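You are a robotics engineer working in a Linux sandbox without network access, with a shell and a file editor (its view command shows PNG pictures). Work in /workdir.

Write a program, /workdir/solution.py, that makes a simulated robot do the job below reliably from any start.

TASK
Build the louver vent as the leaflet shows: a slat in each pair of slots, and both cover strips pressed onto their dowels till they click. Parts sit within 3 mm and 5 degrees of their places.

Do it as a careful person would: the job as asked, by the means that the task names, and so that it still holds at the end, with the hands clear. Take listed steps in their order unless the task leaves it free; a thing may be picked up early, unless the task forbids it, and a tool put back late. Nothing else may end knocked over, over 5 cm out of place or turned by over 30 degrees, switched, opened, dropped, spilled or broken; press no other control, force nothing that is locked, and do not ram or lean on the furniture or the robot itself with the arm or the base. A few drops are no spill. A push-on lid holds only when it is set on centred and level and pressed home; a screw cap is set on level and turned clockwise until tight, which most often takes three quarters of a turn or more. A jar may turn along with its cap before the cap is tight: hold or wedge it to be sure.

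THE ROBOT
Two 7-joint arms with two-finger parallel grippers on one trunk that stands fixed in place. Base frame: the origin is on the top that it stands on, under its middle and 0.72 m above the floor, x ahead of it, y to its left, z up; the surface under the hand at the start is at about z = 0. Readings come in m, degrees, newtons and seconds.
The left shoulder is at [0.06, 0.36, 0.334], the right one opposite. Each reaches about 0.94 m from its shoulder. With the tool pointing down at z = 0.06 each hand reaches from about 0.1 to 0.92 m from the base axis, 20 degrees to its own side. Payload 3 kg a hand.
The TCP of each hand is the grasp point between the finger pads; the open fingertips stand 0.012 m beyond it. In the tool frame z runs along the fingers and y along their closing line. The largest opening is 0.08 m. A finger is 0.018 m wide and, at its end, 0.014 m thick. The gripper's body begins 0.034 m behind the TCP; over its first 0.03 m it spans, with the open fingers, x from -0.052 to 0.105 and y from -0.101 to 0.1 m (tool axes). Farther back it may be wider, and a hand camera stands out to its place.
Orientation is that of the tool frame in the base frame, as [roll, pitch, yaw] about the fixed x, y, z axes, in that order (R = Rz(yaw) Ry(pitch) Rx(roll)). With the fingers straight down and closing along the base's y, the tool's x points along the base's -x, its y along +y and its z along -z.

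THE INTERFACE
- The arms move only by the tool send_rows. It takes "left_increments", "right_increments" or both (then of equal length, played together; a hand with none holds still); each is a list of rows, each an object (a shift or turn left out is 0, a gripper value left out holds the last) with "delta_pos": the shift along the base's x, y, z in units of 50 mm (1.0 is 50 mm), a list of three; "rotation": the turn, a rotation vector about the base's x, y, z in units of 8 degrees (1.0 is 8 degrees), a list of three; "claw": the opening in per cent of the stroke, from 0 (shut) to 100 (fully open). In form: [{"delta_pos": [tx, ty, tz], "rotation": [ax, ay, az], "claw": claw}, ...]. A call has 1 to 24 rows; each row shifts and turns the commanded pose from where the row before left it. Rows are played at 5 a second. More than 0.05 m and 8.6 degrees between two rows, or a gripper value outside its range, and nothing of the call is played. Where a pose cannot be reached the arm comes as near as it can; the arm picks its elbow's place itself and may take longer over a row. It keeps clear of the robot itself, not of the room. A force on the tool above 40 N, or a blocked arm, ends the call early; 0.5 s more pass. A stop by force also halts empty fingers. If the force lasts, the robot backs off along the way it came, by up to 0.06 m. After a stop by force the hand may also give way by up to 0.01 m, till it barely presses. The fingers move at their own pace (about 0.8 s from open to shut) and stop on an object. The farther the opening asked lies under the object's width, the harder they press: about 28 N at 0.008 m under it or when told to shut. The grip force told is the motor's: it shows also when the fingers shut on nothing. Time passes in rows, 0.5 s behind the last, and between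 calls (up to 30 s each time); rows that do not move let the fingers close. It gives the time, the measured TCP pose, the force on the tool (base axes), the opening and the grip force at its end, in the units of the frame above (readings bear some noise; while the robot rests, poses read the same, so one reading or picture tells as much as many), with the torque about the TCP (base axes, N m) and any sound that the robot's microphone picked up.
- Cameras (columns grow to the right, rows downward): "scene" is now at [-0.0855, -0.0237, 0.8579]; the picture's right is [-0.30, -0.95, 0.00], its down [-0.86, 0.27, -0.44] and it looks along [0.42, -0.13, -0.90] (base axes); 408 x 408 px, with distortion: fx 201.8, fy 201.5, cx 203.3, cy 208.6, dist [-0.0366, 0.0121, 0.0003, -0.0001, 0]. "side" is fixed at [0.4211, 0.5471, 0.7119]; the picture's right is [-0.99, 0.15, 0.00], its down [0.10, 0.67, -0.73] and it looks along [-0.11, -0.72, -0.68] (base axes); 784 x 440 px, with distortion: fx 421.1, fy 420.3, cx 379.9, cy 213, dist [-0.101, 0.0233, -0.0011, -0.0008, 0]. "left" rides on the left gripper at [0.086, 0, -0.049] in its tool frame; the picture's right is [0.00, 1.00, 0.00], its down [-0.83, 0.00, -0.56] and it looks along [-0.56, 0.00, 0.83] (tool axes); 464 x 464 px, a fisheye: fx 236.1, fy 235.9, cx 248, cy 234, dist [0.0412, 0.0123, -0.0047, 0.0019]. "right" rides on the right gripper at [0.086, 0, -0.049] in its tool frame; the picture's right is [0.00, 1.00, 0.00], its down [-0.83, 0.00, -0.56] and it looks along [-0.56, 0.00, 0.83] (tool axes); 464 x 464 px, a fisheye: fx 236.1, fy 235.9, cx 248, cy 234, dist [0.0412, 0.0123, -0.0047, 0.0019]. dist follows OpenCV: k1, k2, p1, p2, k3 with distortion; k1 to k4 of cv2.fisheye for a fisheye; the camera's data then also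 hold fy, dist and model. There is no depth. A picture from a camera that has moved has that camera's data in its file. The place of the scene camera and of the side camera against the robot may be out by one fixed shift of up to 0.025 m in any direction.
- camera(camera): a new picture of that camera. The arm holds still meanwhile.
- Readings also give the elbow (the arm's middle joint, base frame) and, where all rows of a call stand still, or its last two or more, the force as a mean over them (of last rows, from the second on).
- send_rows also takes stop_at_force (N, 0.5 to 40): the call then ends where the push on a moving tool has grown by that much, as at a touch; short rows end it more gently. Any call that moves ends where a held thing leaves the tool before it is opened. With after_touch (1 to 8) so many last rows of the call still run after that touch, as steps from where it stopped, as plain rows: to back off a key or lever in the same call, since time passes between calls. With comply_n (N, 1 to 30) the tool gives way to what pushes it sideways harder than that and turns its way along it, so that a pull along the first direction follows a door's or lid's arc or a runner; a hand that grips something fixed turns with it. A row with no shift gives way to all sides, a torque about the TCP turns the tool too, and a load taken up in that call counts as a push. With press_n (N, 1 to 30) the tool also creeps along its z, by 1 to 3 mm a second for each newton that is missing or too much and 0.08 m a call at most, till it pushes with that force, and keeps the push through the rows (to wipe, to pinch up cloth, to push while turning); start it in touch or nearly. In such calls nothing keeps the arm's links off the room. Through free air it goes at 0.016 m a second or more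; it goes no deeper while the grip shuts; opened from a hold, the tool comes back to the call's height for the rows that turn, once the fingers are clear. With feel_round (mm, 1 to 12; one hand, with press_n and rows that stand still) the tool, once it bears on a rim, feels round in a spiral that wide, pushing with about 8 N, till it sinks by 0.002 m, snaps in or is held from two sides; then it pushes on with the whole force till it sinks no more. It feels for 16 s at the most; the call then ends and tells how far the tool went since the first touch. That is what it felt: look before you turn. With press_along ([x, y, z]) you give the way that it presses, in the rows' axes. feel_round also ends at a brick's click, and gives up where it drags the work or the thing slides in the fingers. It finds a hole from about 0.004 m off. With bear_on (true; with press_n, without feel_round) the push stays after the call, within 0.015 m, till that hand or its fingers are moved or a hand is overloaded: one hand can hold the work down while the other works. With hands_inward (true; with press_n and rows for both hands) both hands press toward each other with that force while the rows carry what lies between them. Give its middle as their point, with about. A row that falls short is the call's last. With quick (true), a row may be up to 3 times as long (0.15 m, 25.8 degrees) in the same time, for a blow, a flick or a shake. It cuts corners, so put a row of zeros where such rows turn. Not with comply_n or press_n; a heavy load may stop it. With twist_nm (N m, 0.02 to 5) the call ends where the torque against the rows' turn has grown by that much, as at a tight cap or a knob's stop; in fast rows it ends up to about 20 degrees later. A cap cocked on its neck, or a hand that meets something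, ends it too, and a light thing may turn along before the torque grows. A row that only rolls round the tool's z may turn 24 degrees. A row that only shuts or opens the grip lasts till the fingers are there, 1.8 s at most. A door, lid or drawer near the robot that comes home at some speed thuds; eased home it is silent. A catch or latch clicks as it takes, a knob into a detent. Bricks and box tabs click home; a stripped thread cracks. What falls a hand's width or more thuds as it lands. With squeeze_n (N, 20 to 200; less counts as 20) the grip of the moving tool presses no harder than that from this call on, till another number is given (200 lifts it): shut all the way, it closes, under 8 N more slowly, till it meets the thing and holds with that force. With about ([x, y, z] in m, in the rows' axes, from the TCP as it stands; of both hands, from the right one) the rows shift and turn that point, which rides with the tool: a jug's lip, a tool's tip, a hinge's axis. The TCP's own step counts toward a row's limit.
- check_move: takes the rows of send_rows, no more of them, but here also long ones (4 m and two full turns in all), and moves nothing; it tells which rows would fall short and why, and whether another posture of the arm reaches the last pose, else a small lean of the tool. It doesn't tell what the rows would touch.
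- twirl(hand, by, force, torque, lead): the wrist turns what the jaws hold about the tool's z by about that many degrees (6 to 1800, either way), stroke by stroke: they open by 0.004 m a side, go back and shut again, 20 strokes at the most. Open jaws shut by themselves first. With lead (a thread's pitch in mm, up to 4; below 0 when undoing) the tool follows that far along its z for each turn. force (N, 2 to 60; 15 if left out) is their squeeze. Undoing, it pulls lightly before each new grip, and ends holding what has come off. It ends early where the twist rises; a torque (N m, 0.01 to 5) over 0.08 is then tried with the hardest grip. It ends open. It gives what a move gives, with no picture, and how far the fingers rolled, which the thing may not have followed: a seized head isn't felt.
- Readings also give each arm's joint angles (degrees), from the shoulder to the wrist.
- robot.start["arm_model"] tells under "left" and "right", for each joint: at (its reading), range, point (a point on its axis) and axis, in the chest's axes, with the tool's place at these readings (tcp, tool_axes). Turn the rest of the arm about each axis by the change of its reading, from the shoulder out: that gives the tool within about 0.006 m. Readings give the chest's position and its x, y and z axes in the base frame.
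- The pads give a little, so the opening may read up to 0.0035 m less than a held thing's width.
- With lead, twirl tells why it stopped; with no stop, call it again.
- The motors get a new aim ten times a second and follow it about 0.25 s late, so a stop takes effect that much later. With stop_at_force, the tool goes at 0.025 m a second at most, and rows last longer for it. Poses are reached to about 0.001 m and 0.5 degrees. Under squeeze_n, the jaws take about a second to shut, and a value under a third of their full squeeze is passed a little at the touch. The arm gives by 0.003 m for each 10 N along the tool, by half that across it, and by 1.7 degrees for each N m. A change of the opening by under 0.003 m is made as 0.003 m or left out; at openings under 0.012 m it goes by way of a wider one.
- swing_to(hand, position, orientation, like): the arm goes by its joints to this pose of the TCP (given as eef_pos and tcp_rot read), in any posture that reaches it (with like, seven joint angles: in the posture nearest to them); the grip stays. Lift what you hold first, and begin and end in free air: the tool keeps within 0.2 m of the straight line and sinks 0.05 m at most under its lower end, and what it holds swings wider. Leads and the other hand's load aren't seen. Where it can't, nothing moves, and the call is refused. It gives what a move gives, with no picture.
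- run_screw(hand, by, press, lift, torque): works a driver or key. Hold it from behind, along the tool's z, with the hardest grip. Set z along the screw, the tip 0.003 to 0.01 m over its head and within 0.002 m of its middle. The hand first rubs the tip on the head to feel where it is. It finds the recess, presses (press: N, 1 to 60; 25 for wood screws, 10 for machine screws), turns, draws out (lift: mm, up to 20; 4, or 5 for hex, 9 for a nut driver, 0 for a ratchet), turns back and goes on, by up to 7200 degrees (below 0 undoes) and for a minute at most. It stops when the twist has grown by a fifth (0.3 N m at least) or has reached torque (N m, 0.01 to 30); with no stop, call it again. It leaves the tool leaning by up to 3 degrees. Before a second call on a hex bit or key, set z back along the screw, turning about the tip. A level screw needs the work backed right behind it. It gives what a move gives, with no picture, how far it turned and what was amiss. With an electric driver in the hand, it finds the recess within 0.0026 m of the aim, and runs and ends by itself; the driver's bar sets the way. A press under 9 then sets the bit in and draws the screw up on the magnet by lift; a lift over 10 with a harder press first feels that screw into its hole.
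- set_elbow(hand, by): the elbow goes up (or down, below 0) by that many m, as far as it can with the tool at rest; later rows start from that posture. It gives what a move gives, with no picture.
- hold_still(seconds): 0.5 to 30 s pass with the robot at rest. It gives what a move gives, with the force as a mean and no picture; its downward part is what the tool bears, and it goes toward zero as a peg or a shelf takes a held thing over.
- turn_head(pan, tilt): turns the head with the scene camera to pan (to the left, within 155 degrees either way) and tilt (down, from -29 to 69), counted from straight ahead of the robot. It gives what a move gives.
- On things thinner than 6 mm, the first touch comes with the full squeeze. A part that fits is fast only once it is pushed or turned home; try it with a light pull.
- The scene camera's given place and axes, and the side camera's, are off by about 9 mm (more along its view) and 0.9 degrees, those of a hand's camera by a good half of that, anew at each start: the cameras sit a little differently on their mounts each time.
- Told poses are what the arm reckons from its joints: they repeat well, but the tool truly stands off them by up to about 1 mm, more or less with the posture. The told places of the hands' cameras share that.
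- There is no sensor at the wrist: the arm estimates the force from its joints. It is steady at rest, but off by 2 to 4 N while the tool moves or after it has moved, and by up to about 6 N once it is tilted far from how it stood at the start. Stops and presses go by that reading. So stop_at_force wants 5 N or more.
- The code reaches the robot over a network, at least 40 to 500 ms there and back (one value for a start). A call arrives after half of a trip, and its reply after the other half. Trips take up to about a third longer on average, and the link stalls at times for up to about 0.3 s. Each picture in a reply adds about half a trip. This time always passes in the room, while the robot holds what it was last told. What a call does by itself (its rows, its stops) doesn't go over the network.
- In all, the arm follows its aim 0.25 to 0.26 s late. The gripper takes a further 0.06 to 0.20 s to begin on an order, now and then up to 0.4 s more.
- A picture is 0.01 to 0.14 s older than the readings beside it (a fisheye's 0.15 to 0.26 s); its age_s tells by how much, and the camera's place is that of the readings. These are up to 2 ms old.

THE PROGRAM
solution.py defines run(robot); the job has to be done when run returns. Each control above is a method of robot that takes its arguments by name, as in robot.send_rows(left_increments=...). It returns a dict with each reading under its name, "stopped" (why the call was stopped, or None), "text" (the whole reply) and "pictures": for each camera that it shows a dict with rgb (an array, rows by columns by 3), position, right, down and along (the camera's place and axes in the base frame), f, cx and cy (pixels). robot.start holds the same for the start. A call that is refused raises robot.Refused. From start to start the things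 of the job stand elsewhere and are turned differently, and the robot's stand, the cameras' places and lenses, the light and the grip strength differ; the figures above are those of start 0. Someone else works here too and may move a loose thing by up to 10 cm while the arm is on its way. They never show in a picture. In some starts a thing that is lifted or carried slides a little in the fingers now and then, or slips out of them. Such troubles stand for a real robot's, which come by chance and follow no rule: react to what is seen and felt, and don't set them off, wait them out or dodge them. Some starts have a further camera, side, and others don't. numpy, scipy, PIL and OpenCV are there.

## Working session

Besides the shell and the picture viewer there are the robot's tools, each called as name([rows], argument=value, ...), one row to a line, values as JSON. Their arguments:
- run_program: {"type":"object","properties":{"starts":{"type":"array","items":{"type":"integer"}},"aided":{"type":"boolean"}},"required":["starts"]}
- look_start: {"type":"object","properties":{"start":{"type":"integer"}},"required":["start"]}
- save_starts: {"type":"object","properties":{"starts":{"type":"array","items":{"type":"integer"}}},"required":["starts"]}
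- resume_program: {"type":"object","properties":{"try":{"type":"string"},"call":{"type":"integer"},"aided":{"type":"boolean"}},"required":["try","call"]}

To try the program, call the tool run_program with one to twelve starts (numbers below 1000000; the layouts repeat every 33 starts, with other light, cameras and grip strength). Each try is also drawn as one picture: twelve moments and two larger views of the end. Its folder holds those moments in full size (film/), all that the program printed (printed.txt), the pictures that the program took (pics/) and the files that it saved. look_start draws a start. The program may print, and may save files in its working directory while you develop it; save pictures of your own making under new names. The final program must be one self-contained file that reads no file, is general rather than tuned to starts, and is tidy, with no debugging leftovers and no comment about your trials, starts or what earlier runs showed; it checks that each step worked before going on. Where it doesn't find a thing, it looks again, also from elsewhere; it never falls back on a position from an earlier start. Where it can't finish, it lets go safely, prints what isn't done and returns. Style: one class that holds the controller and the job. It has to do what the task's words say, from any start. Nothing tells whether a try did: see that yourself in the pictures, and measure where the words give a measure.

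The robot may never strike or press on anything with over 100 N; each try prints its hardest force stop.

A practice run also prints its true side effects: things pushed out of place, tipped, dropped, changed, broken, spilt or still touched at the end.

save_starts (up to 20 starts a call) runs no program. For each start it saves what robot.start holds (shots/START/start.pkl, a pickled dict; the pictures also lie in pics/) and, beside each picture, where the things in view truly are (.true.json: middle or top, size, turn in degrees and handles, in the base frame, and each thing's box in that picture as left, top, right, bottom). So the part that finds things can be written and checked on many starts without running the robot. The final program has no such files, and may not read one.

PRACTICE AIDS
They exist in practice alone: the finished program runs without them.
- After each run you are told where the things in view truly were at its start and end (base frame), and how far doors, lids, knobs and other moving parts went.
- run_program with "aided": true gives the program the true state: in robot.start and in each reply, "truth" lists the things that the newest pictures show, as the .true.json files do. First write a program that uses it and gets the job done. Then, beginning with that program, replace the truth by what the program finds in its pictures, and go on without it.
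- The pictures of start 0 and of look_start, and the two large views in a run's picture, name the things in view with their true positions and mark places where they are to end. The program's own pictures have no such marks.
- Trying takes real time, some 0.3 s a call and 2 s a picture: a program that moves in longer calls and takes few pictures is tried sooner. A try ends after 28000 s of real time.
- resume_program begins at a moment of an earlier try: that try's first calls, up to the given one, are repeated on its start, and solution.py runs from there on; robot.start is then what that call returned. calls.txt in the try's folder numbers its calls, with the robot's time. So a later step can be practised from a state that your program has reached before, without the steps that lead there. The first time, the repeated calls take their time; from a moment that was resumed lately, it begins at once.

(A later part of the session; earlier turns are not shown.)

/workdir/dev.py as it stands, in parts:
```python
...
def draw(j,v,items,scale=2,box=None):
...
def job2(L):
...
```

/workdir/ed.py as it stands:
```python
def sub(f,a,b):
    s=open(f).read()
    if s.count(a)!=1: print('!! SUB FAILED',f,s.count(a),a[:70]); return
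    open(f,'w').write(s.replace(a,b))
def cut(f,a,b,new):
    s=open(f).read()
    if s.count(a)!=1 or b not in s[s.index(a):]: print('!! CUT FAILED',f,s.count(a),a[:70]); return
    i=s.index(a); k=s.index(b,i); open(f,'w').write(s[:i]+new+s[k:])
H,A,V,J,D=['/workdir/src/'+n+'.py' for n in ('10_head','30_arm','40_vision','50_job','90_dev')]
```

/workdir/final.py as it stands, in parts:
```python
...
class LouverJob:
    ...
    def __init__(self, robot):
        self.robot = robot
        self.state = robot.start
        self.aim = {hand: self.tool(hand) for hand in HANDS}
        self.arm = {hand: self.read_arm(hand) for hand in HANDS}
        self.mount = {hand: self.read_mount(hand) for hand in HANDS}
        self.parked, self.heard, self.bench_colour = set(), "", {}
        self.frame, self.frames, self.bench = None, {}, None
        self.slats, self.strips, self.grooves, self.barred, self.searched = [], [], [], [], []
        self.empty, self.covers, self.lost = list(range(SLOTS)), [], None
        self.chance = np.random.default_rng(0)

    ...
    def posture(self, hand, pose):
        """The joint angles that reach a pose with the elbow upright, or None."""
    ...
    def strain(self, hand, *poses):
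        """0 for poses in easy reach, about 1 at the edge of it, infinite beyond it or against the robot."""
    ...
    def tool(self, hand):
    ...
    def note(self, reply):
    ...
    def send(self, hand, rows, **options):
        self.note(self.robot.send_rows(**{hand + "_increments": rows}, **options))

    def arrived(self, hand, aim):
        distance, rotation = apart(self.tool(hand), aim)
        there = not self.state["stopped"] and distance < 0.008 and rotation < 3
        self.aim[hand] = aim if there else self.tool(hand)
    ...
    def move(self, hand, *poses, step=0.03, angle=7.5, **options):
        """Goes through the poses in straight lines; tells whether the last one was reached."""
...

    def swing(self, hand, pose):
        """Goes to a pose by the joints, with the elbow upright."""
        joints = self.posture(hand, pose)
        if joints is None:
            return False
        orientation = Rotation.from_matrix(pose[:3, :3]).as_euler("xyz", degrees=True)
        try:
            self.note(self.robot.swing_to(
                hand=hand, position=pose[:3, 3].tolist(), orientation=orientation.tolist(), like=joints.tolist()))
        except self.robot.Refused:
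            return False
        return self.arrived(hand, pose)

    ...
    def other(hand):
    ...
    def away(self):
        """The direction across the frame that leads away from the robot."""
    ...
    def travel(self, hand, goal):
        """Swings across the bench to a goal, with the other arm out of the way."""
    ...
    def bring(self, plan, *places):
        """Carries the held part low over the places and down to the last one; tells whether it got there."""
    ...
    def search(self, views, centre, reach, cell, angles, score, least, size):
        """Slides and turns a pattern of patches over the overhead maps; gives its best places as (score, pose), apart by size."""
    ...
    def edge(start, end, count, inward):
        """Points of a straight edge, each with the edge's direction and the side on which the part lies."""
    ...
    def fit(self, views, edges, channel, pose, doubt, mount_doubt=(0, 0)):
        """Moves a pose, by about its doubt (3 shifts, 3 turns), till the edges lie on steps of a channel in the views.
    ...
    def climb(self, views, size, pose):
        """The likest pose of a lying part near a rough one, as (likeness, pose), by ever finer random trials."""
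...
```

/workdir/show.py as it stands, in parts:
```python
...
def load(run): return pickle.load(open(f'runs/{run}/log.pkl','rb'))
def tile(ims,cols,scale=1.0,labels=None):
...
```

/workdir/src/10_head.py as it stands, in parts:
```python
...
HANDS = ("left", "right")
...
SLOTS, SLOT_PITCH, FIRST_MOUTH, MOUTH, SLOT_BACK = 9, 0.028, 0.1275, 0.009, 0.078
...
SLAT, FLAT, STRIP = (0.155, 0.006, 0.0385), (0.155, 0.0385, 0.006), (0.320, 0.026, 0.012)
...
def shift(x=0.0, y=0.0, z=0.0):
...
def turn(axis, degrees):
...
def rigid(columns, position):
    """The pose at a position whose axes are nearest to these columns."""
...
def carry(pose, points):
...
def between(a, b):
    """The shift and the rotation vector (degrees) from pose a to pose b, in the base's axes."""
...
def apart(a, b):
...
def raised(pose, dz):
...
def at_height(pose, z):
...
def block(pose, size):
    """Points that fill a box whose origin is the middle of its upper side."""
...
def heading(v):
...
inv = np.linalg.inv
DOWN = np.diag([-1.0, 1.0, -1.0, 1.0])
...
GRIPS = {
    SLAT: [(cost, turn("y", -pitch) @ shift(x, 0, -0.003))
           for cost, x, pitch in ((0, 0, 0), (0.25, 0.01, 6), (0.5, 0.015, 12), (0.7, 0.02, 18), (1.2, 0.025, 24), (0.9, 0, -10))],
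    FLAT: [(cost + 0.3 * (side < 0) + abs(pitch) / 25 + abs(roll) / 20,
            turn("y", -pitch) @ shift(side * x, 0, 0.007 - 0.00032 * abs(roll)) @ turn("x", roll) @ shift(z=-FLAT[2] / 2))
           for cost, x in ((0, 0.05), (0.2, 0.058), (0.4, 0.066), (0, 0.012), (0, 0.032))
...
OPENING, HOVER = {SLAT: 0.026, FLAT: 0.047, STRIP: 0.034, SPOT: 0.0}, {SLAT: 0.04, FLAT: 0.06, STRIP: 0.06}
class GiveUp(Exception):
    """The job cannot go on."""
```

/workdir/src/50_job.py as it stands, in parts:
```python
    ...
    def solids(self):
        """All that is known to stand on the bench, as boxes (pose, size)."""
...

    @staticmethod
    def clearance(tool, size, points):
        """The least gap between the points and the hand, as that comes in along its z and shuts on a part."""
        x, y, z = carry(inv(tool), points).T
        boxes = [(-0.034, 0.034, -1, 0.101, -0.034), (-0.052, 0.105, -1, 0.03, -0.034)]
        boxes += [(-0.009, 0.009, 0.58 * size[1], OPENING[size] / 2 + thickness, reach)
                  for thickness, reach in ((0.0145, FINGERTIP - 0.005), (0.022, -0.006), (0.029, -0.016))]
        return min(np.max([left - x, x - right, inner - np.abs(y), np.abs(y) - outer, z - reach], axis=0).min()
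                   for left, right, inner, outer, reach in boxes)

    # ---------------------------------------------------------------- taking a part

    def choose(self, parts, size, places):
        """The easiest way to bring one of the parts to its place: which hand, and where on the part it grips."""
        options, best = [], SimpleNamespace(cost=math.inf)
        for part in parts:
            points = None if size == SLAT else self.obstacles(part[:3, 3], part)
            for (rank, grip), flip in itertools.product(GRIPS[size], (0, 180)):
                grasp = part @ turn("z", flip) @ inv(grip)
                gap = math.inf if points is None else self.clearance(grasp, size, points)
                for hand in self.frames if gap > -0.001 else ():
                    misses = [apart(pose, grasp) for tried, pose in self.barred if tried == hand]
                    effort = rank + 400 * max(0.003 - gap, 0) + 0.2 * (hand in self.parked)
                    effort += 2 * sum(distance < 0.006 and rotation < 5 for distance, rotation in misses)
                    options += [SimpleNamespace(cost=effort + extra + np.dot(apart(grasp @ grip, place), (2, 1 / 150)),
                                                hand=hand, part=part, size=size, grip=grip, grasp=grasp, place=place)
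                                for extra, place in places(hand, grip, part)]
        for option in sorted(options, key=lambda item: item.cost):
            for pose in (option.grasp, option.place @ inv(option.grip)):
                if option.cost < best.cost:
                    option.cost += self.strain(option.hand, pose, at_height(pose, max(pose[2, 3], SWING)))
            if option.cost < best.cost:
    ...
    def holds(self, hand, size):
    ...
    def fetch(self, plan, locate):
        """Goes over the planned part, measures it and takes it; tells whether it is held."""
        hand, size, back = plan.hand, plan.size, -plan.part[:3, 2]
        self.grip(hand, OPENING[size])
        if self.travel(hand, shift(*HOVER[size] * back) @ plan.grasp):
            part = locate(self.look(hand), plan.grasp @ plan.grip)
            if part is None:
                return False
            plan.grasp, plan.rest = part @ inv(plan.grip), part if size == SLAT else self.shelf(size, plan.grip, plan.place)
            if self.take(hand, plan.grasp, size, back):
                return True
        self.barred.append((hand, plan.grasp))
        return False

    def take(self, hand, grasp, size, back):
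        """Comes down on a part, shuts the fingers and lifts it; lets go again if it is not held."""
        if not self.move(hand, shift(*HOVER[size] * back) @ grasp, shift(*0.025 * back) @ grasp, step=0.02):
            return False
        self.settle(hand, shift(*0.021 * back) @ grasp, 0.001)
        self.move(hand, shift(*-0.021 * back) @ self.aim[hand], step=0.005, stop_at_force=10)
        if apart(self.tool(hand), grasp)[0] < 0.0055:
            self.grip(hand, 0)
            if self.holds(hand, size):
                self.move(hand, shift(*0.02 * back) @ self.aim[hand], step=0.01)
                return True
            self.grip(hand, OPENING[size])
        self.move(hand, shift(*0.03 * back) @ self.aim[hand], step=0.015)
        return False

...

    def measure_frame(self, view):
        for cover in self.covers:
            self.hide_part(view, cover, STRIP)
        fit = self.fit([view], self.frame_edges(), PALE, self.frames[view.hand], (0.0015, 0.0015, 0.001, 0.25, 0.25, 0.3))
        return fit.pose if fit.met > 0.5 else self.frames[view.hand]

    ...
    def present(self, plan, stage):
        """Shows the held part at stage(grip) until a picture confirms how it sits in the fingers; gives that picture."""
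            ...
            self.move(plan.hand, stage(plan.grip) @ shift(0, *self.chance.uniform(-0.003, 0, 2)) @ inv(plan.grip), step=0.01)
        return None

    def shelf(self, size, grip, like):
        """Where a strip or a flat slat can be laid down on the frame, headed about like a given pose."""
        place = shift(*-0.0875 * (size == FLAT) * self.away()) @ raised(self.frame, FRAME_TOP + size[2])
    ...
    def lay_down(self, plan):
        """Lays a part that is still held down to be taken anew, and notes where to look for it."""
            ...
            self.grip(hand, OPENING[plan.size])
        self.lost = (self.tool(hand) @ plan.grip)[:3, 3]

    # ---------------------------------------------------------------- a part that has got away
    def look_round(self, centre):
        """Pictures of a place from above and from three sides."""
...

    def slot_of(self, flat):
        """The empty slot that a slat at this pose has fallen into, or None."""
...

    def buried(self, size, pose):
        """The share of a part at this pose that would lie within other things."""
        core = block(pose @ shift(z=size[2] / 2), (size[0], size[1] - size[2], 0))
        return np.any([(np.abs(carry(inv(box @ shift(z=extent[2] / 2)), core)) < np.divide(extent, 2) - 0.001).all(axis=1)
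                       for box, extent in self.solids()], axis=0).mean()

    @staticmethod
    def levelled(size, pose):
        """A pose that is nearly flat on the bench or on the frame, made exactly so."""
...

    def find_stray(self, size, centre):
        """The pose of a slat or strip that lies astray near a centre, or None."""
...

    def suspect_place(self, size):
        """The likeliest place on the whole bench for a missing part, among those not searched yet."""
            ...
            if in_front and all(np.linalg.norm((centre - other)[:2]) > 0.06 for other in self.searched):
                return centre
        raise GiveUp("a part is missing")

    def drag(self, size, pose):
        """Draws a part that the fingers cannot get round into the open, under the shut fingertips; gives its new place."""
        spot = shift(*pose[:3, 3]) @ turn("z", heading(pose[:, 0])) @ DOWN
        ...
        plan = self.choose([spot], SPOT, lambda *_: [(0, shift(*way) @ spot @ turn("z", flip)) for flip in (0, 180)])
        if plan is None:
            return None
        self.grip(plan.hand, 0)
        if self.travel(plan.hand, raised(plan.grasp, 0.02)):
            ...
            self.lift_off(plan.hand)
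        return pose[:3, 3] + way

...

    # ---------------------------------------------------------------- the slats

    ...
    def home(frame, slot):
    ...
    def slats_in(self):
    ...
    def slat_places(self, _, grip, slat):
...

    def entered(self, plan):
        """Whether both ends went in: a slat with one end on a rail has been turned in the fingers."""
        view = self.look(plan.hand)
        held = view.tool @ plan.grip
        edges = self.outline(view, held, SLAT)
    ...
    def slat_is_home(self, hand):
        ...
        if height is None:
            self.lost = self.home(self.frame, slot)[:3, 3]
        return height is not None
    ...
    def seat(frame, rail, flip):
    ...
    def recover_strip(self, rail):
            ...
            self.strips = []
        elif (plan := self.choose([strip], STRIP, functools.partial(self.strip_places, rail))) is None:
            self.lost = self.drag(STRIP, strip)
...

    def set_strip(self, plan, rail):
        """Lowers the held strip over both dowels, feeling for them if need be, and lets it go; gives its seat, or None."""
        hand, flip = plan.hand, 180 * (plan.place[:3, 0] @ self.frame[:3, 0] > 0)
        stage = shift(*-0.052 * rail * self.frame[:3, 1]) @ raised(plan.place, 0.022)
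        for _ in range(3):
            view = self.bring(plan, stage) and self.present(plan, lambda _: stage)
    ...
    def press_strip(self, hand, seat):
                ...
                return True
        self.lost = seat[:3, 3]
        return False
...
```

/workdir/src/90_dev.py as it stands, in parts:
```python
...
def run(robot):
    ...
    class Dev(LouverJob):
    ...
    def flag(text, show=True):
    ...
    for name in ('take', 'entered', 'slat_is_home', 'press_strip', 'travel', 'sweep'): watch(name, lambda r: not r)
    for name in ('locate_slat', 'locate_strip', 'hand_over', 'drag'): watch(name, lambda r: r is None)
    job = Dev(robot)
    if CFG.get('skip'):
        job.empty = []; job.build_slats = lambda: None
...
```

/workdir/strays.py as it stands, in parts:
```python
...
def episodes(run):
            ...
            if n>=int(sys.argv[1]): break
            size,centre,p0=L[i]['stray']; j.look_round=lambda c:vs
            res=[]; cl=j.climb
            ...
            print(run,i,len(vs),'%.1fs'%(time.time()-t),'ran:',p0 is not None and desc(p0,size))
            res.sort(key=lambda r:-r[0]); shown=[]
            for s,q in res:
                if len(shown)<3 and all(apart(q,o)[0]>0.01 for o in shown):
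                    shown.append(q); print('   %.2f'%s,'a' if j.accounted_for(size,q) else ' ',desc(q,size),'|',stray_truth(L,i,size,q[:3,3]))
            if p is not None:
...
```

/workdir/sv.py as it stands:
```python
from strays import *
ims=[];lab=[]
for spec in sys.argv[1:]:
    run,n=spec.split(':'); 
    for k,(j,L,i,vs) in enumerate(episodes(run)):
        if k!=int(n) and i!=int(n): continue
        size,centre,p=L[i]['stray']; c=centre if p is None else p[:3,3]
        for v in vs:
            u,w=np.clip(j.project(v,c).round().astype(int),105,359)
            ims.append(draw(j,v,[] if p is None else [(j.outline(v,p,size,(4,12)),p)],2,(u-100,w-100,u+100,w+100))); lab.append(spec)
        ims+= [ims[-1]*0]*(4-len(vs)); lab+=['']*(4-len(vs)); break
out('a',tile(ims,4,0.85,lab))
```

```bash
cd /workdir && python3 bur.py 021_start1 021_start3 2>&1 | cut -c11-
```

```text
 23 0.40 bur 0.12 d=3 [444.2,13.4,17.7] yaw0.3 pitch0.4 roll-43.4 slot
 23 0.27 bur 0.38 d=17 [444.6,-27.3,9.3] yaw0.1 pitch-0.2 roll21.6 
 36 0.55 bur 0.00 d=1 [444.7,212.4,39.9] yaw0.4 pitch-0.5 roll-5.8 
 36 0.32 bur 0.25 d=17 [445.2,66.2,4.1] yaw-0.3 pitch0.4 roll13.7 
 36 0.31 bur 0.10 d=21 [448.0,198.3,24.7] yaw0.0 pitch-0.5 roll-79.3 
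 42 0.32 bur 0.25 d=15 [455.2,37.5,10.1] yaw-0.0 pitch0.6 roll36.5 
 42 0.28 bur 0.31 d=16 [455.8,65.7,9.8] yaw0.6 pitch-3.0 roll11.8 
 47 0.55 bur 0.00 d=1 [445.6,210.2,38.9] yaw7.4 pitch-0.2 roll-0.5 
 47 0.46 bur 0.00 d=3 [356.7,67.8,42.3] yaw90.0 pitch0.4 roll12.6 
 47 0.32 bur 0.19 d=15 [447.0,202.6,26.7] yaw6.4 pitch-1.5 roll-54.4 
 53 0.34 bur 0.00 d=1 [357.7,69.4,45.4] yaw90.0 pitch0.5 roll0.0 
 53 0.30 bur 0.20 d=14 [455.2,7.8,12.4] yaw-0.7 pitch3.1 roll30.8 
 53 0.27 bur 0.22 d=16 [453.0,-55.4,15.2] yaw-0.6 pitch1.2 roll-3.7 
 53 0.27 bur 0.31 d=17 [457.3,65.4,9.0] yaw0.3 pitch3.3 roll-10.7 
 59 0.35 bur 0.00 d=1 [357.0,69.7,44.9] yaw89.6 pitch1.2 roll-4.0 
 59 0.28 bur 0.15 d=17 [453.3,-55.5,14.6] yaw-0.3 pitch1.0 roll-7.1 
 59 0.27 bur 0.31 d=16 [456.5,65.4,9.9] yaw0.1 pitch2.8 roll-12.9 
 65 0.60 bur 0.00 d=2 [319.8,-209.6,29.3] yaw-0.7 pitch-0.5 roll-2.4 
 65 0.36 bur 0.21 d=92 [397.0,-120.2,23.9] yaw-0.5 pitch-0.9 roll49.6 
 65 0.28 bur 0.30 d=11 [322.3,-207.2,16.3] yaw-2.5 pitch9.3 roll5.6 
 14 0.81 bur 0.00 d=1 [443.6,-183.0,10.3] yaw-0.1 pitch-0.3 roll-26.6 
 18 0.81 bur 0.00 d=2 [432.1,-167.6,3.7] yaw0.3 pitch-0.3 roll-2.4 
 18 0.28 bur 0.00 d=9 [458.9,-247.3,38.1] yaw-0.9 pitch-4.7 roll-83.3 
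 22 0.75 bur 0.00 d=1 [400.3,-169.9,3.3] yaw0.5 pitch0.1 roll-0.2 
 22 0.25 bur 0.10 d=28 [459.7,-324.7,57.7] yaw-3.2 pitch-6.4 roll-57.5 
 26 0.73 bur 0.00 d=3 [361.7,-172.0,5.4] yaw-0.3 pitch-2.6 roll-5.6 
 40 0.35 bur 0.27 d=71 [447.7,-112.3,23.8] yaw-5.4 pitch7.3 roll60.3 
 40 0.34 bur 0.00 d=92 [457.7,-129.2,43.1] yaw1.7 pitch2.7 roll-57.1 
 40 0.34 bur 0.08 d=83 [432.3,-121.6,33.2] yaw-3.0 pitch4.7 roll56.6 
 40 0.30 bur 0.02 d=94 [469.8,-128.5,42.0] yaw6.5 pitch8.8 roll-56.0 
 40 0.29 bur 0.03 d=88 [422.9,-124.6,37.0] yaw-3.7 pitch5.3 roll56.0 
 45 0.58 bur 0.00 d=1 [442.4,-3.0,40.0] yaw-7.1 pitch-0.3 roll0.5 
 59 0.59 bur 0.00 d=1 [446.2,-57.8,39.6] yaw-4.8 pitch-0.4 roll0.2 
 65 0.43 bur 0.00 d=1 [356.7,70.9,39.6] yaw-89.8 pitch-0.9 roll-0.4 
 75 0.63 bur 0.00 d=4 [391.8,439.4,29.2] yaw-17.6 pitch-0.1 roll45.1 
 75 0.39 bur 0.18 d=4 [448.5,71.1,20.4] yaw-9.0 pitch9.5 roll-31.9 
 80 0.59 bur 0.06 d=1 [380.3,441.4,24.8] yaw-20.4 pitch0.1 roll42.9 
 80 0.33 bur 0.12 d=12 [449.0,61.3,13.7] yaw-3.8 pitch2.6 roll-36.7 
 80 0.31 bur 0.49 d=148 [398.1,260.1,18.2] yaw0.2 pitch-0.4 roll26.7 
```

```bash
cd /workdir && cat > e2.py <<'E'
from ed import *
sub(H,'''FLAT: [(cost + 0.3 * (side < 0) + abs(pitch)''','''FLAT: [(cost + abs(pitch)''')
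sub(A,'''self.slats, self.strips, self.grooves, self.barred, self.searched = [], [], [], [], []
        self.empty, self.covers, self.lost = list(range(SLOTS)), [], None''',
'''self.slats, self.strips, self.grooves, self.empty, self.covers = [], [], [], list(range(SLOTS)), []
        self.lost, self.barred, self.searched, self.tried = None, [], [], []''')
sub(A,'''        self.note(self.robot.send_rows(**{hand + "_increments": rows}, **options))
''','''        try:
            self.note(self.robot.send_rows(**{hand + "_increments": rows}, **options))
        except self.robot.Refused as reason:
            self.state = {**self.state, "stopped": str(reason)}
''')
sub(J,'''        self.lost = (self.tool(hand) @ plan.grip)[:3, 3]
''','''        self.lost = self.tool(hand) @ plan.grip
''')
cut(J,'    def slot_of(self, flat):','    def buried(','''    @staticmethod
    def as_flat(slat):
        """The pose of a slat by one of its faces instead of by its upper edge."""
        return slat @ shift(0, SLAT[1] / 2, SLAT[2] / 2) @ turn("x", 90)

    @staticmethod
    def coincide(size, a, b, reach):
        """Whether two poses of a lying part are parallel and within a reach along its length, width and height."""
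        offset = inv(a @ shift(z=size[2] / 2)) @ b @ shift(z=size[2] / 2)
        return (np.abs(offset[:3, 3]) < reach).all() and abs(offset[0, 0]) > 0.99

    def berths(self):
        """The empty slots and grooves that a slat may fall into."""
        grooves = [groove for groove in self.grooves if all(apart(groove, slat)[0] > 0.02 for slat in self.slats)]
        return [self.home(self.frame, slot) for slot in self.empty] + grooves

    def berth_of(self, flat):
        """The index of the berth that a slat at this pose stands in, or None."""
        for index, berth in enumerate(map(self.as_flat, self.berths())):
            reach = (0.006, 0.009, 0.004) if index < len(self.empty) else (0.02, 0.009, 0.009)
            if self.coincide(FLAT, berth, flat, reach) and abs(berth[:3, 2] @ flat[:3, 2]) > 0.95:
                return index
        return None

    def accounted_for(self, size, pose):
        """Whether a part at this pose is one that waits where it is known to or is in its place already."""
        if size == STRIP:
            return any(self.coincide(STRIP, strip, pose, (0.06, 0.012, 0.008)) for strip in self.covers + self.strips)
        return any(self.coincide(FLAT, self.as_flat(slat), pose, (0.04, 0.013, 0.011)) for slat in self.slats + self.slats_in())

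''')
sub(J,'''        """The share of a part at this pose that would lie within other things."""
        core = block(pose @ shift(z=size[2] / 2), (size[0], size[1] - size[2], 0))
        return np.any([(np.abs(carry(inv(box @ shift(z=extent[2] / 2)), core)) < np.divide(extent, 2) - 0.001).all(axis=1)
                       for box, extent in self.solids()], axis=0).mean()
''','''        """Whether a part at this pose would pass through other things."""
        core = block(pose @ shift(z=size[2] / 2), (size[0], size[1] - size[2], 0))
        inside = [(np.abs(carry(inv(box @ shift(z=extent[2] / 2)), core)) < np.divide(extent, 2) - 0.001).all(axis=1)
                  for box, extent in self.solids()]
        return np.any(inside, axis=0).mean() > 0.095
''')
cut(J,'    def find_stray(self, size, centre):','    def suspect_place(','''    def attempts(self, size, pose):
        return sum(self.coincide(size, tried, pose, (0.01, 0.01, 0.01)) for tried in self.tried)

    def merit(self, size, likeness, pose):
        """How far a pose is believed to be that of the missing part."""
        if size == FLAT and self.berth_of(pose) is not None:
            return likeness * 1.25
        if self.accounted_for(size, pose) or self.buried(size, pose):
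            return 0
        return likeness - 0.05 * self.attempts(size, pose)

    def find_stray(self, size, expected):
        """The pose of a slat or strip that lies astray near an expected one, or None."""
        centre, seeds = expected[:3, 3], [expected]
        views, score = self.look_round(centre), functools.partial(self.lying_score, size)
        if len(views) > 1:
            for z in (0.008, 0.028, 0.048):
                found = self.search(views[:1], (*centre[:2], z), 0.17, 0.002, range(0, 180, 3), score, 0.1, (0.85 * size[0], 0.008))
                seeds += [place @ DOWN for _, place in found[:7]]
            seeds += [self.as_flat(berth) for berth in self.berths() if size == FLAT and apart(berth, expected)[0] < 0.22]
            fits = [self.climb(views, size, seed) for seed in seeds]
            merit, pose = max(((self.merit(size, *fit), fit[1]) for fit in fits), key=lambda item: item[0])
            if merit > 0.25:
                return self.levelled(size, pose)
        self.searched.append(centre)
        return None

''')
sub(J,'''                return centre
        raise GiveUp("a part is missing")''','''                return place @ DOWN
        raise GiveUp("a part is missing")''')
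sub(J,'''under the shut fingertips; gives its new place."""''','''under the shut fingertips; gives its new pose."""''')
sub(J,'''        if plan is None:
            return None
        self.grip(plan.hand, 0)''','''        if plan is None:
            return pose
        self.grip(plan.hand, 0)''')
sub(J,"return pose[:3, 3] + way","return shift(*way) @ pose")
cut(J,'''    @staticmethod
    def can_offer(grip):''','    # ---------------------------------------------------------------- the slats','''    def fetch_stray(self, size, stray, places):
        """Picks a stray part up, or drags it if that cannot be done or has just failed; gives the plan for it, or None."""
        plan = self.choose([stray], size, places) if self.attempts(size, stray) % 2 == 0 else None
        self.tried.append(stray)
        if plan and self.fetch(plan, functools.partial(self.locate_stray, size)):
            self.lost, self.tried = None, []
            return plan
        self.lost = stray if plan else self.drag(size, stray)
        return None

    @staticmethod
    def can_offer(grip):
        """Whether a flat slat is held squarely and near the camera's end, which leaves room for the other hand."""
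        return grip[0, 3] < -0.04 and grip[1, 1] > 0.99 and grip[0, 0] > 0.99

    def flat_places(self, _, grip, flat):
        """A flat slat can be laid on the frame for a better grip, which is spared if the other hand can take it."""
        return [(2.5 * (not self.can_offer(grip)), self.shelf(FLAT, grip, flat @ turn("z", flip))) for flip in (0, 180)]

    def hand_over(self, plan):
        """Passes a slat that is held by its edges to the other hand, which takes it by its faces; gives the new plan."""
        giver, taker, side = plan.hand, self.other(plan.hand), np.sign(self.arm[plan.hand].shoulder[1])
        x, y, _ = self.frame[:3, 3] - 0.03 * self.away()
        meeting = shift(x, np.clip(y, -0.07, 0.07), 0.17) @ turn("z", -15 * side) @ turn("x", -45 * side) @ DOWN
        if not self.can_offer(plan.grip) or not self.bring(plan, meeting) or not self.present(plan, lambda _: meeting):
            return None
        flat, grip = self.tool(giver) @ plan.grip @ shift(z=FLAT[2] / 2), GRIPS[SLAT][3][1]
        along, down = flat[:3, 0], -np.sign(flat[2, 1]) * flat[:3, 1]
        grasp = rigid([along, np.cross(down, along), down], flat[:3, 3] - SLAT[2] / 2 * down) @ inv(grip)
        self.grip(taker, OPENING[SLAT])
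        if self.swing(taker, shift(*-0.11 * down) @ grasp):
            if self.move(taker, shift(*-0.03 * down) @ grasp) and self.move(taker, grasp, step=0.005, stop_at_force=8):
                self.grip(taker, 0)
            if self.holds(taker, SLAT):
                self.grip(giver, 0.056)
                self.move(giver, self.aim[giver] @ shift(z=-0.03), self.aim[giver] @ shift(z=-0.11))
                _, place = min(self.slat_places(taker, grip, None), key=lambda item: item[0] + self.strain(taker, item[1] @ inv(grip)))
                self.travel(taker, at_height(place @ inv(grip), 0.15))
                return SimpleNamespace(hand=taker, size=SLAT, grip=grip, place=place, rest=self.berths()[-1])
            self.grip(taker, OPENING[SLAT])
            self.move(taker, shift(*-0.11 * down) @ grasp)
        self.travel(giver, at_height(plan.rest @ inv(plan.grip), 0.15))
        return None

    def recover_slat(self):
        """Picks up the slat that got away, or brings it nearer to that; gives the plan for it, or None."""
        flat, self.lost = self.find_stray(FLAT, self.lost), None
        berth = None if flat is None else self.berth_of(flat)
        if berth is not None and berth < len(self.empty):
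            self.empty.pop(berth)
        elif flat is None or berth is not None:
            self.slats = []
        elif plan := self.fetch_stray(FLAT, flat, self.flat_places):
            if passed := self.hand_over(plan):
                return passed
            self.lay_down(plan)
        return None

''')
sub(J,"self.lost = self.home(self.frame, slot)[:3, 3]","self.lost = self.as_flat(self.home(self.frame, slot))")
cut(J,'''        elif (plan := self.choose([strip], STRIP''','    def set_strip(','''            return None
        return self.fetch_stray(STRIP, strip, functools.partial(self.strip_places, rail))

''')
sub(J,'''        self.grip(hand, 0)
        self.heard = ""
''','''        self.grip(hand, 0)
''')
sub(J,'''        stage = shift(*-0.052 * rail * self.frame[:3, 1]) @ raised(plan.place, 0.022)
''','''        stage, self.heard = shift(*-0.052 * rail * self.frame[:3, 1]) @ raised(plan.place, 0.022), ""
''')
sub(J,"self.lost = seat[:3, 3]","self.lost = seat")
sub(D,'''        def swing(self, hand, pose):
            self.last = hand; ok = super().swing(hand, pose)
            if not ok: flag(f"swing failed {hand} {np.round(pose[:3,3],3)}")
''','''        def swing(self, hand, pose):
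            self.last = hand; refusal.clear(); ok = super().swing(hand, pose)
            if not ok: flag(f"swing failed {hand} {np.round(pose[:3,3],3)}"); events.append(f'!! {refusal}')
''')
sub(D,'''    job = Dev(robot)
''','''    class Spy:
        def __getattr__(self, name):
            f = getattr(robot, name)
            if name not in ('swing_to', 'send_rows'): return f
            def call(**k):
                try: return f(**k)
                except robot.Refused as e:
                    refusal.append(str(e)[:300])
                    if name == 'send_rows': flag('REFUSED ' + str(e)[:100])
                    raise
            return call
    refusal = []
    job = Dev(Spy())
''')
sub(D,'''    for name in ('locate_slat', 'locate_strip', 'hand_over', 'drag')''','''    for name in ('locate_slat', 'locate_strip', 'hand_over')''')
sub(D,'''        def measure_frame(self, view):''','''        def entered(self, plan):
            events.append(f"      entered: short {np.round(between(self.tool(plan.hand), self.aim[plan.hand])[0] * 1e3, 1)}")
            return super().entered(plan)
        def measure_frame(self, view):''')
E
python3 e2.py; sed -n '/def recover_strip/,/def set_strip/p' src/50_job.py
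cat > e3.py <<'E'
from ed import *
sub('strays.py',"size,centre,p0=L[i]['stray']; j.look_round=lambda c:vs","size,centre,p0=L[i]['stray']; j.look_round=lambda c:vs; centre=centre if centre.ndim==2 else shift(*centre)@DOWN")
sub('strays.py',"""res.sort(key=lambda r:-r[0]); shown=[]""","""res.sort(key=lambda r:-j.merit(size,*r)); shown=[]""")
sub('strays.py',"""print('   %.2f'%s,'a' if j.accounted_for(size,q) else ' ',""","""print('   %.2f %.2f'%(s,j.merit(size,s,q)),size==FLAT and j.berth_of(q),""")
sub('strays.py',"if len(shown)<3 and all","if len(shown)<2 and all")
sub('sv.py',"c=centre if p is None","c=(centre if centre.ndim==1 else centre[:3,3]) if p is None")
E
python3 e3.py; python3 strays.py 20 021_start1 021_start3 2>&1 | cut -c1-150 | sed 's/np.float64//'
```

```text
    def recover_strip(self, rail):
        """Picks up the strip that got away, or brings it nearer to that; gives the plan for it, or None."""
        strip, self.lost = self.find_stray(STRIP, self.lost), None
        if strip is None:
            self.strips = []
            return None
        return self.fetch_stray(STRIP, strip, functools.partial(self.strip_places, rail))

    def set_strip(self, plan, rail):
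021_start1 23 4 5.3s ran: [444.2,13.4,17.7] yaw0.3 pitch0.4 roll-43.4
   0.40 0.51 0 [444.2,13.5,17.7] yaw-0.2 pitch-0.3 roll-43.6 | [445, 14, 20] yaw-90.0 tilt45 z[4, 36]
   0.18 0.18 None [436.2,198.6,39.5] yaw-1.0 pitch-0.7 roll-40.6 | [465, 378, 31] yaw-88.0 tilt0 z[12, 51]
   plan None
021_start1 36 4 5.1s ran: [444.7,212.4,39.0] yaw0.4 pitch0.0 roll0.0
   0.55 0.55 None [444.7,212.3,40.1] yaw0.4 pitch-0.1 roll-7.0 | [445, 213, 39] yaw-124.0 tilt90 z[36, 42]
   0.32 0.32 None [444.7,66.4,3.9] yaw-0.1 pitch-0.7 roll9.4 | [445, 71, 20] yaw-90.0 tilt45 z[4, 36]
   plan ('right', (0.93), array([-50.,   0.,   4.,   0.,   0.,   0.]))
021_start1 42 4 4.6s ran: [453.3,8.0,13.0] yaw-1.2 pitch3.8 roll30.7
   0.21 0.21 None [415.8,16.1,43.0] yaw0.2 pitch-0.9 roll39.2 | [445, 15, 20] yaw-90.0 tilt45 z[4, 36]
   0.19 0.19 None [445.7,-10.7,49.3] yaw-0.5 pitch16.1 roll22.5 | [445, -13, 20] yaw-90.0 tilt45 z[4, 36]
021_start1 47 4 5.2s ran: [445.6,210.2,39.0] yaw7.4 pitch0.0 roll0.0
   0.55 0.55 None [445.7,210.3,38.6] yaw7.4 pitch-0.1 roll-0.2 | [446, 211, 39] yaw99.0 tilt90 z[36, 42]
   0.46 0.46 None [356.7,67.8,42.3] yaw90.0 pitch0.3 roll13.4 | [357, 68, 39] yaw-179.0 tilt90 z[36, 42]
   plan ('right', (0.88), array([-50.,   0.,   4.,   0.,   0.,   0.]))
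021_start1 53 4 5.1s ran: [357.7,69.4,45.4] yaw90.0 pitch0.5 roll0.0
   0.34 0.34 None [357.7,69.4,45.6] yaw89.9 pitch0.4 roll0.7 | [358, 69, 45] yaw-180.0 tilt90 z[42, 48]
   0.17 0.17 None [414.8,10.2,42.3] yaw0.6 pitch-2.3 roll-26.9 | [445, 14, 20] yaw-90.0 tilt45 z[4, 36]
   plan ('right', (0.02), array([-50.,   0.,   4.,   0.,   0.,   0.]))
021_start1 59 4 5.1s ran: [357.0,69.7,44.9] yaw89.6 pitch1.2 roll-4.0
   0.35 0.35 None [357.0,69.7,45.1] yaw89.6 pitch1.2 roll-3.1 | [357, 69, 45] yaw-179.0 tilt90 z[42, 48]
   0.13 0.13 None [416.3,12.6,50.5] yaw-0.0 pitch-0.1 roll7.6 | [445, 14, 20] yaw-90.0 tilt45 z[4, 36]
   plan ('right', (0.03), array([-50.,   0.,   4.,   0.,   0.,   0.]))
021_start1 65 4 4.9s ran: [319.8,-209.6,29.3] yaw-0.7 pitch-0.5 roll-2.4
   0.60 0.60 None [319.6,-209.5,29.1] yaw-0.9 pitch-0.8 roll-1.9 | [320, -210, 27] yaw-91.0 tilt90 z[24, 30]
   0.22 0.00 None [397.7,-113.2,12.0] yaw-0.4 pitch-2.5 roll-24.5 | [445, -42, 20] yaw-90.0 tilt45 z[4, 36]
   plan ('left', (1.44), array([-50.,   0.,   4.,   0.,   0.,   0.]))
021_start3 14 4 5.0s ran: [443.6,-183.0,10.3] yaw-0.1 pitch-0.3 roll-26.6
   0.81 0.81 None [443.4,-183.0,10.3] yaw-0.1 pitch-0.6 roll-25.9 | [444, -182, 10] yaw-90.0 tilt64 z[-1, 21]
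   0.22 0.22 None [443.2,-190.9,29.4] yaw-0.4 pitch0.3 roll-43.4 | [444, -182, 10] yaw-90.0 tilt64 z[-1, 21]
   plan None
021_start3 18 4 5.1s ran: [432.1,-167.6,3.0] yaw0.3 pitch0.0 roll0.0
   0.81 0.81 None [432.2,-167.5,3.9] yaw0.3 pitch-0.1 roll-2.6 | [432, -169, 3] yaw101.0 tilt90 z[0, 6]
   0.22 0.22 None [459.0,-326.5,40.4] yaw-15.2 pitch-8.7 roll5.1 | [458, -333, 31] yaw-90.0 tilt0 z[12, 51]
   plan None
021_start3 22 4 4.9s ran: [400.3,-169.9,3.0] yaw0.5 pitch0.0 roll0.0
   0.74 0.74 None [400.2,-169.9,3.3] yaw0.4 pitch0.0 roll-0.1 | [400, -171, 3] yaw-113.0 tilt90 z[0, 6]
   0.11 0.11 None [476.1,-283.9,38.1] yaw84.7 pitch10.3 roll0.4 | [458, -293, 31] yaw-90.0 tilt0 z[12, 51]
   plan None
021_start3 26 4 4.7s ran: [361.7,-172.0,3.0] yaw-0.3 pitch0.0 roll0.0
   0.73 0.73 None [361.7,-172.1,5.1] yaw-0.2 pitch-2.9 roll-4.5 | [363, -173, 3] yaw-115.0 tilt90 z[0, 6]
   0.16 0.00 None [452.6,-312.2,29.5] yaw7.4 pitch17.2 roll23.6 | [458, -333, 31] yaw-90.0 tilt0 z[12, 51]
   plan ('left', (2.96), array([-58.,   0.,   4.,   0.,   0.,   0.]))
021_start3 40 4 4.7s ran: [447.7,-112.3,23.8] yaw-5.4 pitch7.3 roll60.3
   0.42 0.53 9 [459.2,-294.9,33.7] yaw0.1 pitch-0.3 roll-81.9 | [458, -292, 31] yaw-90.0 tilt0 z[12, 51]
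   0.36 0.36 None [449.8,-118.9,41.9] yaw0.4 pitch0.2 roll-47.8 | [445, -41, 20] yaw-90.0 tilt45 z[4, 36]
   plan None
021_start3 45 4 6.0s ran: [442.4,-3.0,39.0] yaw-7.1 pitch0.0 roll0.0
   0.58 0.58 None [442.4,-3.0,40.0] yaw-7.3 pitch0.4 roll-0.6 | [442, -3, 39] yaw78.0 tilt90 z[36, 42]
   0.15 0.15 None [436.0,201.3,38.7] yaw0.8 pitch1.0 roll-41.6 | [348, 357, 31] yaw-108.0 tilt0 z[12, 51]
   plan ('right', (0.78), array([-50.,   0.,   4.,   0.,   0.,   0.]))
021_start3 59 4 5.5s ran: [446.2,-57.8,39.0] yaw-4.8 pitch0.0 roll0.0
   0.59 0.59 None [446.2,-57.7,39.7] yaw-4.8 pitch-0.4 roll-0.0 | [446, -57, 39] yaw-111.0 tilt90 z[36, 42]
   0.16 0.16 None [436.3,200.1,40.1] yaw0.0 pitch0.4 roll-41.3 | [445, 43, 20] yaw-90.0 tilt45 z[4, 36]
   plan ('right', (0.88), array([-50.,   0.,   4.,   0.,   0.,   0.]))
021_start3 65 4 5.3s ran: [356.7,70.9,39.0] yaw-89.8 pitch0.0 roll0.0
   0.43 0.43 None [356.6,70.9,39.7] yaw-89.8 pitch-0.9 roll-0.7 | [356, 72, 39] yaw-178.0 tilt90 z[36, 42]
   0.16 0.16 None [415.1,12.8,44.3] yaw-0.1 pitch-1.0 roll-39.7 | [445, 15, 20] yaw-90.0 tilt45 z[4, 36]
   plan ('right', (0.0), array([-50.,   0.,   4.,   0.,   0.,   0.]))
021_start3 75 4 4.7s ran: [391.8,439.4,29.2] yaw-17.6 pitch-0.1 roll45.1
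   0.63 0.63 None [392.2,440.7,26.3] yaw-17.7 pitch0.2 roll46.0 | [393, 441, 26] yaw-108.0 tilt46 z[11, 42]
   0.11 0.00 None [389.4,415.8,19.9] yaw4.3 pitch-4.6 roll-47.1 | [393, 441, 26] yaw-108.0 tilt46 z[11, 42]
   plan ('left', (7.51), array([ 64.71,   1.27,  13.49,  24.86, -14.76,   3.27]))
021_start3 80 4 4.8s ran: [380.3,441.4,24.8] yaw-20.4 pitch0.1 roll42.9
   0.54 0.54 None [380.5,441.4,24.2] yaw-20.3 pitch-1.1 roll42.4 | [381, 441, 26] yaw-110.0 tilt46 z[11, 42]
   0.31 0.31 None [407.8,279.7,30.9] yaw0.2 pitch-0.1 roll72.1 | [343, 397, 31] yaw-110.0 tilt0 z[12, 51]
   plan ('left', (6.49), array([58.  ,  1.27, -3.72, 25.  ,  0.  ,  0.  ]))
```

```bash
cd /workdir && python3 - <<'E'
from strays import *
for j,L,i,vs in episodes('021_start1'):
    if i not in (42,53): continue
    size,centre,p0=L[i]['stray']; print(i,centre)
    score=functools.partial(j.lying_score,size)
    for k in range(4):
      for z in (0.028,0.048):
        f=j.search(vs[k:k+1],(*centre[:2],z),0.17,0.002,range(0,180,3),score,0.1,(0.85*size[0],0.008))
        print(k,z,[(n,round(s,2),np.round(p[:2,3]*1e3).astype(int).tolist(),round(heading(p[:,0]))) for n,(s,p) in enumerate(f) if abs(heading(p[:,0])-90)<10 and abs(p[0,3]-0.357)<0.015][:2],[round(s,2) for s,_ in f[:8]])
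    if i==42: out('a',tile([draw(j,v,[],1) for v in vs],4,0.7))
E
```

```text
42 [0.36 0.07 0.04]
0 0.028 [(23, 0.26, [358, 136], 87)] [0.55, 0.53, 0.49, 0.49, 0.48, 0.45, 0.44, 0.42]
0 0.048 [(20, 0.18, [359, 164], 90)] [0.51, 0.51, 0.47, 0.46, 0.45, 0.43, 0.41, 0.41]
1 0.028 [(0, 0.48, [357, 62], 90), (19, 0.27, [345, 104], 90)] [0.48, 0.43, 0.41, 0.41, 0.39, 0.36, 0.36, 0.36]
1 0.048 [(0, 0.51, [352, 73], 93), (21, 0.23, [359, 162], 90)] [0.51, 0.46, 0.42, 0.38, 0.36, 0.36, 0.35, 0.35]
2 0.028 [(0, 0.55, [363, 68], 90)] [0.55, 0.52, 0.5, 0.46, 0.43, 0.43, 0.42, 0.42]
2 0.048 [(0, 0.53, [355, 74], 90)] [0.53, 0.52, 0.48, 0.44, 0.44, 0.43, 0.42, 0.42]
3 0.028 [(9, 0.49, [357, 74], 90)] [0.6, 0.6, 0.6, 0.6, 0.59, 0.59, 0.57, 0.5]
3 0.048 [(9, 0.5, [355, 67], 96), (15, 0.33, [361, 106], 90)] [0.6, 0.6, 0.59, 0.58, 0.58, 0.56, 0.55, 0.55]
53 [0.36 0.07 0.05]
0 0.028 [(7, 0.43, [356, 82], 90), (27, 0.22, [365, 119], 96)] [0.54, 0.52, 0.48, 0.48, 0.46, 0.44, 0.43, 0.43]
0 0.048 [(0, 0.5, [358, 70], 90)] [0.5, 0.5, 0.49, 0.47, 0.45, 0.44, 0.42, 0.41]
1 0.028 [(1, 0.43, [357, 56], 93), (15, 0.28, [346, 106], 90)] [0.43, 0.43, 0.42, 0.41, 0.38, 0.36, 0.36, 0.36]
1 0.048 [(0, 0.51, [356, 70], 90), (11, 0.3, [346, -3], 81)] [0.51, 0.43, 0.42, 0.42, 0.36, 0.36, 0.36, 0.35]
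2 0.028 [(3, 0.42, [364, 84], 90)] [0.5, 0.47, 0.43, 0.42, 0.41, 0.41, 0.4, 0.4]
2 0.048 [(0, 0.53, [356, 72], 90)] [0.53, 0.51, 0.46, 0.42, 0.41, 0.41, 0.4, 0.4]
3 0.028 [(14, 0.42, [356, 68], 90), (18, 0.35, [346, 96], 81)] [0.6, 0.6, 0.6, 0.6, 0.59, 0.58, 0.57, 0.51]
3 0.048 [(10, 0.5, [356, 66], 90)] [0.6, 0.6, 0.59, 0.58, 0.57, 0.56, 0.55, 0.54]
```

View /workdir/v/a.png

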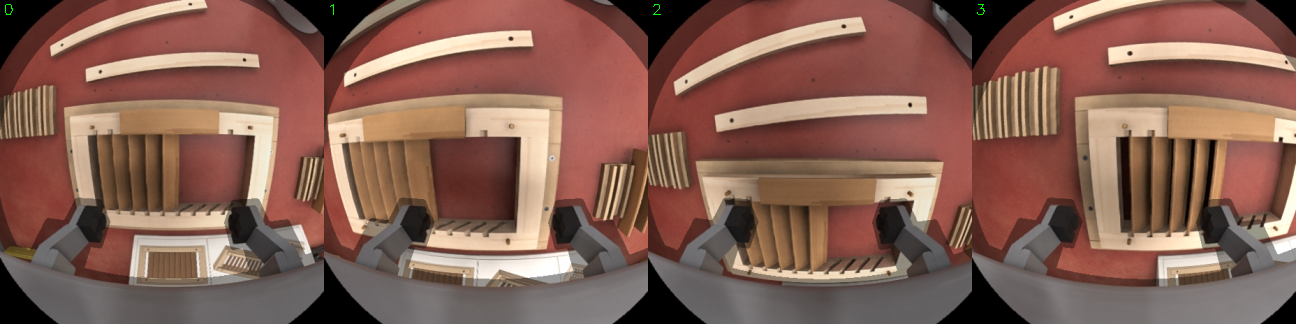

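```bash
cd /workdir && cat > e2.py <<'E'
from ed import *
sub(J,'''            for z in (0.008, 0.028, 0.048):
                found = self.search(views[:1], (*centre[:2], z), 0.17, 0.002, range(0, 180, 3), score, 0.1, (0.85 * size[0], 0.008))
                seeds += [place @ DOWN for _, place in found[:7]]
''','''            for view, z in itertools.product(views[::2], (0.008, 0.028, 0.048)):
                found = self.search([view], (*centre[:2], z), 0.17, 0.002, range(0, 180, 3), score, 0.1, (0.45 * size[0], 0.008))
                seeds += [place @ DOWN for _, place in found[:5]]
''')
sub(J,'''        return True

    def slat_height''','''        return apart(self.tool(plan.hand), self.aim[plan.hand])[0] < 0.003 and (fit.met < 0.3 or apart(fit.pose, held)[1] < 2.5)

    def slat_height''')
E
python3 e2.py; python3 strays.py 20 021_start1 021_start3 018_start13 2>&1 | grep -A1 ran: | grep -v -e '--' | cut -c1-120 | paste - - | sed 's/ran:.*\t/ /'; cat > meet.py <<'E'
from dev import *
L=load('021_start1'); j=job2(L); lay=pickle.load(open('lay.pkl','rb')); seen=set()
for k in lay:
    f=[t for t in lay[k] if t['name']=='louver frame']
    if not f or (key:=(*f[0]['centre'][:2],f[0]['yaw'])) in seen: continue
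    seen.add(key); j.frame=shift(*key[:2])@turn('z',key[2])
    for giver in HANDS:
        taker,side=j.other(giver),np.sign(j.arm[giver].shoulder[1])
        x, y, _ = j.frame[:3, 3] - 0.03 * j.away()
        meeting = shift(x, np.clip(y, -0.07, 0.07), 0.17) @ turn("z", -15 * side) @ turn("x", -45 * side) @ DOWN
        tool=meeting@inv(shift(-0.05,0,0.004)); flat,grip=meeting@shift(z=0.003),GRIPS[SLAT][3][1]
        along, down = flat[:3, 0], -np.sign(flat[2, 1]) * flat[:3, 1]
        grasp = rigid([along, np.cross(down, along), down], flat[:3, 3] - SLAT[2] / 2 * down) @ inv(grip); so=shift(*-0.11*down)@grasp
        print(key,giver[0],round(j.strain(giver,tool,tool@shift(z=-0.11)),2),round(j.strain(taker,grasp,so),2),*[np.round(j.posture(h,p)[3:]).astype(int).tolist() for h,p in ((giver,tool),(taker,grasp),(taker,so))])
E
python3 meet.py
```

```text
(0.445, -0.13, -90.0) l 0.0 0.0 [140, 84, 37, -40] [147, 75, 48, -29] [154, 60, 59, -20]
(0.445, -0.13, -90.0) r 0.0 0.0 [155, 74, 45, -47] [133, 84, 39, -22] [145, 72, 45, -13]
(0.445, 0.07, -90.0) l 0.0 0.0 [155, 74, 45, -47] [133, 84, 39, -22] [145, 72, 45, -13]
(0.445, 0.07, -90.0) r 0.0 0.0 [140, 84, 37, -40] [147, 75, 48, -29] [154, 60, 59, -20]
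(0.445, 0.02, -90.0) l 0.0 0.0 [150, 79, 42, -45] [139, 82, 42, -25] [149, 68, 49, -15]
(0.445, 0.02, -90.0) r 0.0 0.0 [146, 82, 39, -43] [143, 79, 44, -27] [152, 65, 53, -17]
(0.445, -0.03, -90.0) l 0.0 0.0 [145, 82, 39, -43] [144, 78, 45, -27] [152, 64, 54, -18]
(0.445, -0.03, -90.0) r 0.0 0.0 [151, 78, 42, -45] [138, 82, 41, -25] [149, 69, 49, -15]
(0.445, -0.08, -90.0) l 0.0 0.0 [140, 84, 37, -40] [147, 75, 48, -29] [154, 60, 59, -20]
(0.445, -0.08, -90.0) r 0.0 0.0 [155, 74, 45, -47] [133, 84, 39, -22] [145, 72, 45, -13]
(0.395, -0.13, -90.0) l 0.0 0.21 [146, 90, 34, -42] [155, 79, 45, -31] [163, 61, 58, -18]
(0.395, -0.13, -90.0) r 0.37 0.0 [162, 79, 42, -47] [140, 90, 36, -25] [153, 75, 42, -13]
(0.395, 0.02, -90.0) l 0.17 0.0 [157, 85, 39, -46] [146, 87, 39, -27] [157, 70, 47, -14]
(0.395, 0.02, -90.0) r 0.0 0.03 [152, 88, 36, -45] [150, 84, 42, -29] [160, 66, 51, -16]
(0.407, -0.06, -45.0) l 0.0 0.0 [143, 88, 35, -41] [151, 77, 46, -30] [159, 60, 58, -19]
(0.407, -0.06, -45.0) r 0.07 0.0 [159, 77, 44, -47] [137, 87, 38, -24] [150, 73, 43, -13]
```

```bash
cd /workdir && python3 strays.py 20 021_start1 021_start3 018_start13 2>&1 | cut -c1-120 | awk '/ran:/{printf "%s %s %s",$1,$2,$4; getline; print}' | head -40; python3 strays.py 1 021_start1 2>&1 | tail -5
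```

```text
  File "sol", line 941, in find_stray
  File "sol", line 437, in search
  File "sol", line 492, in lying_score
  File "sol", line 487, in step
ValueError: operands could not be broadcast together with shapes (171,171) (171,0) 
```

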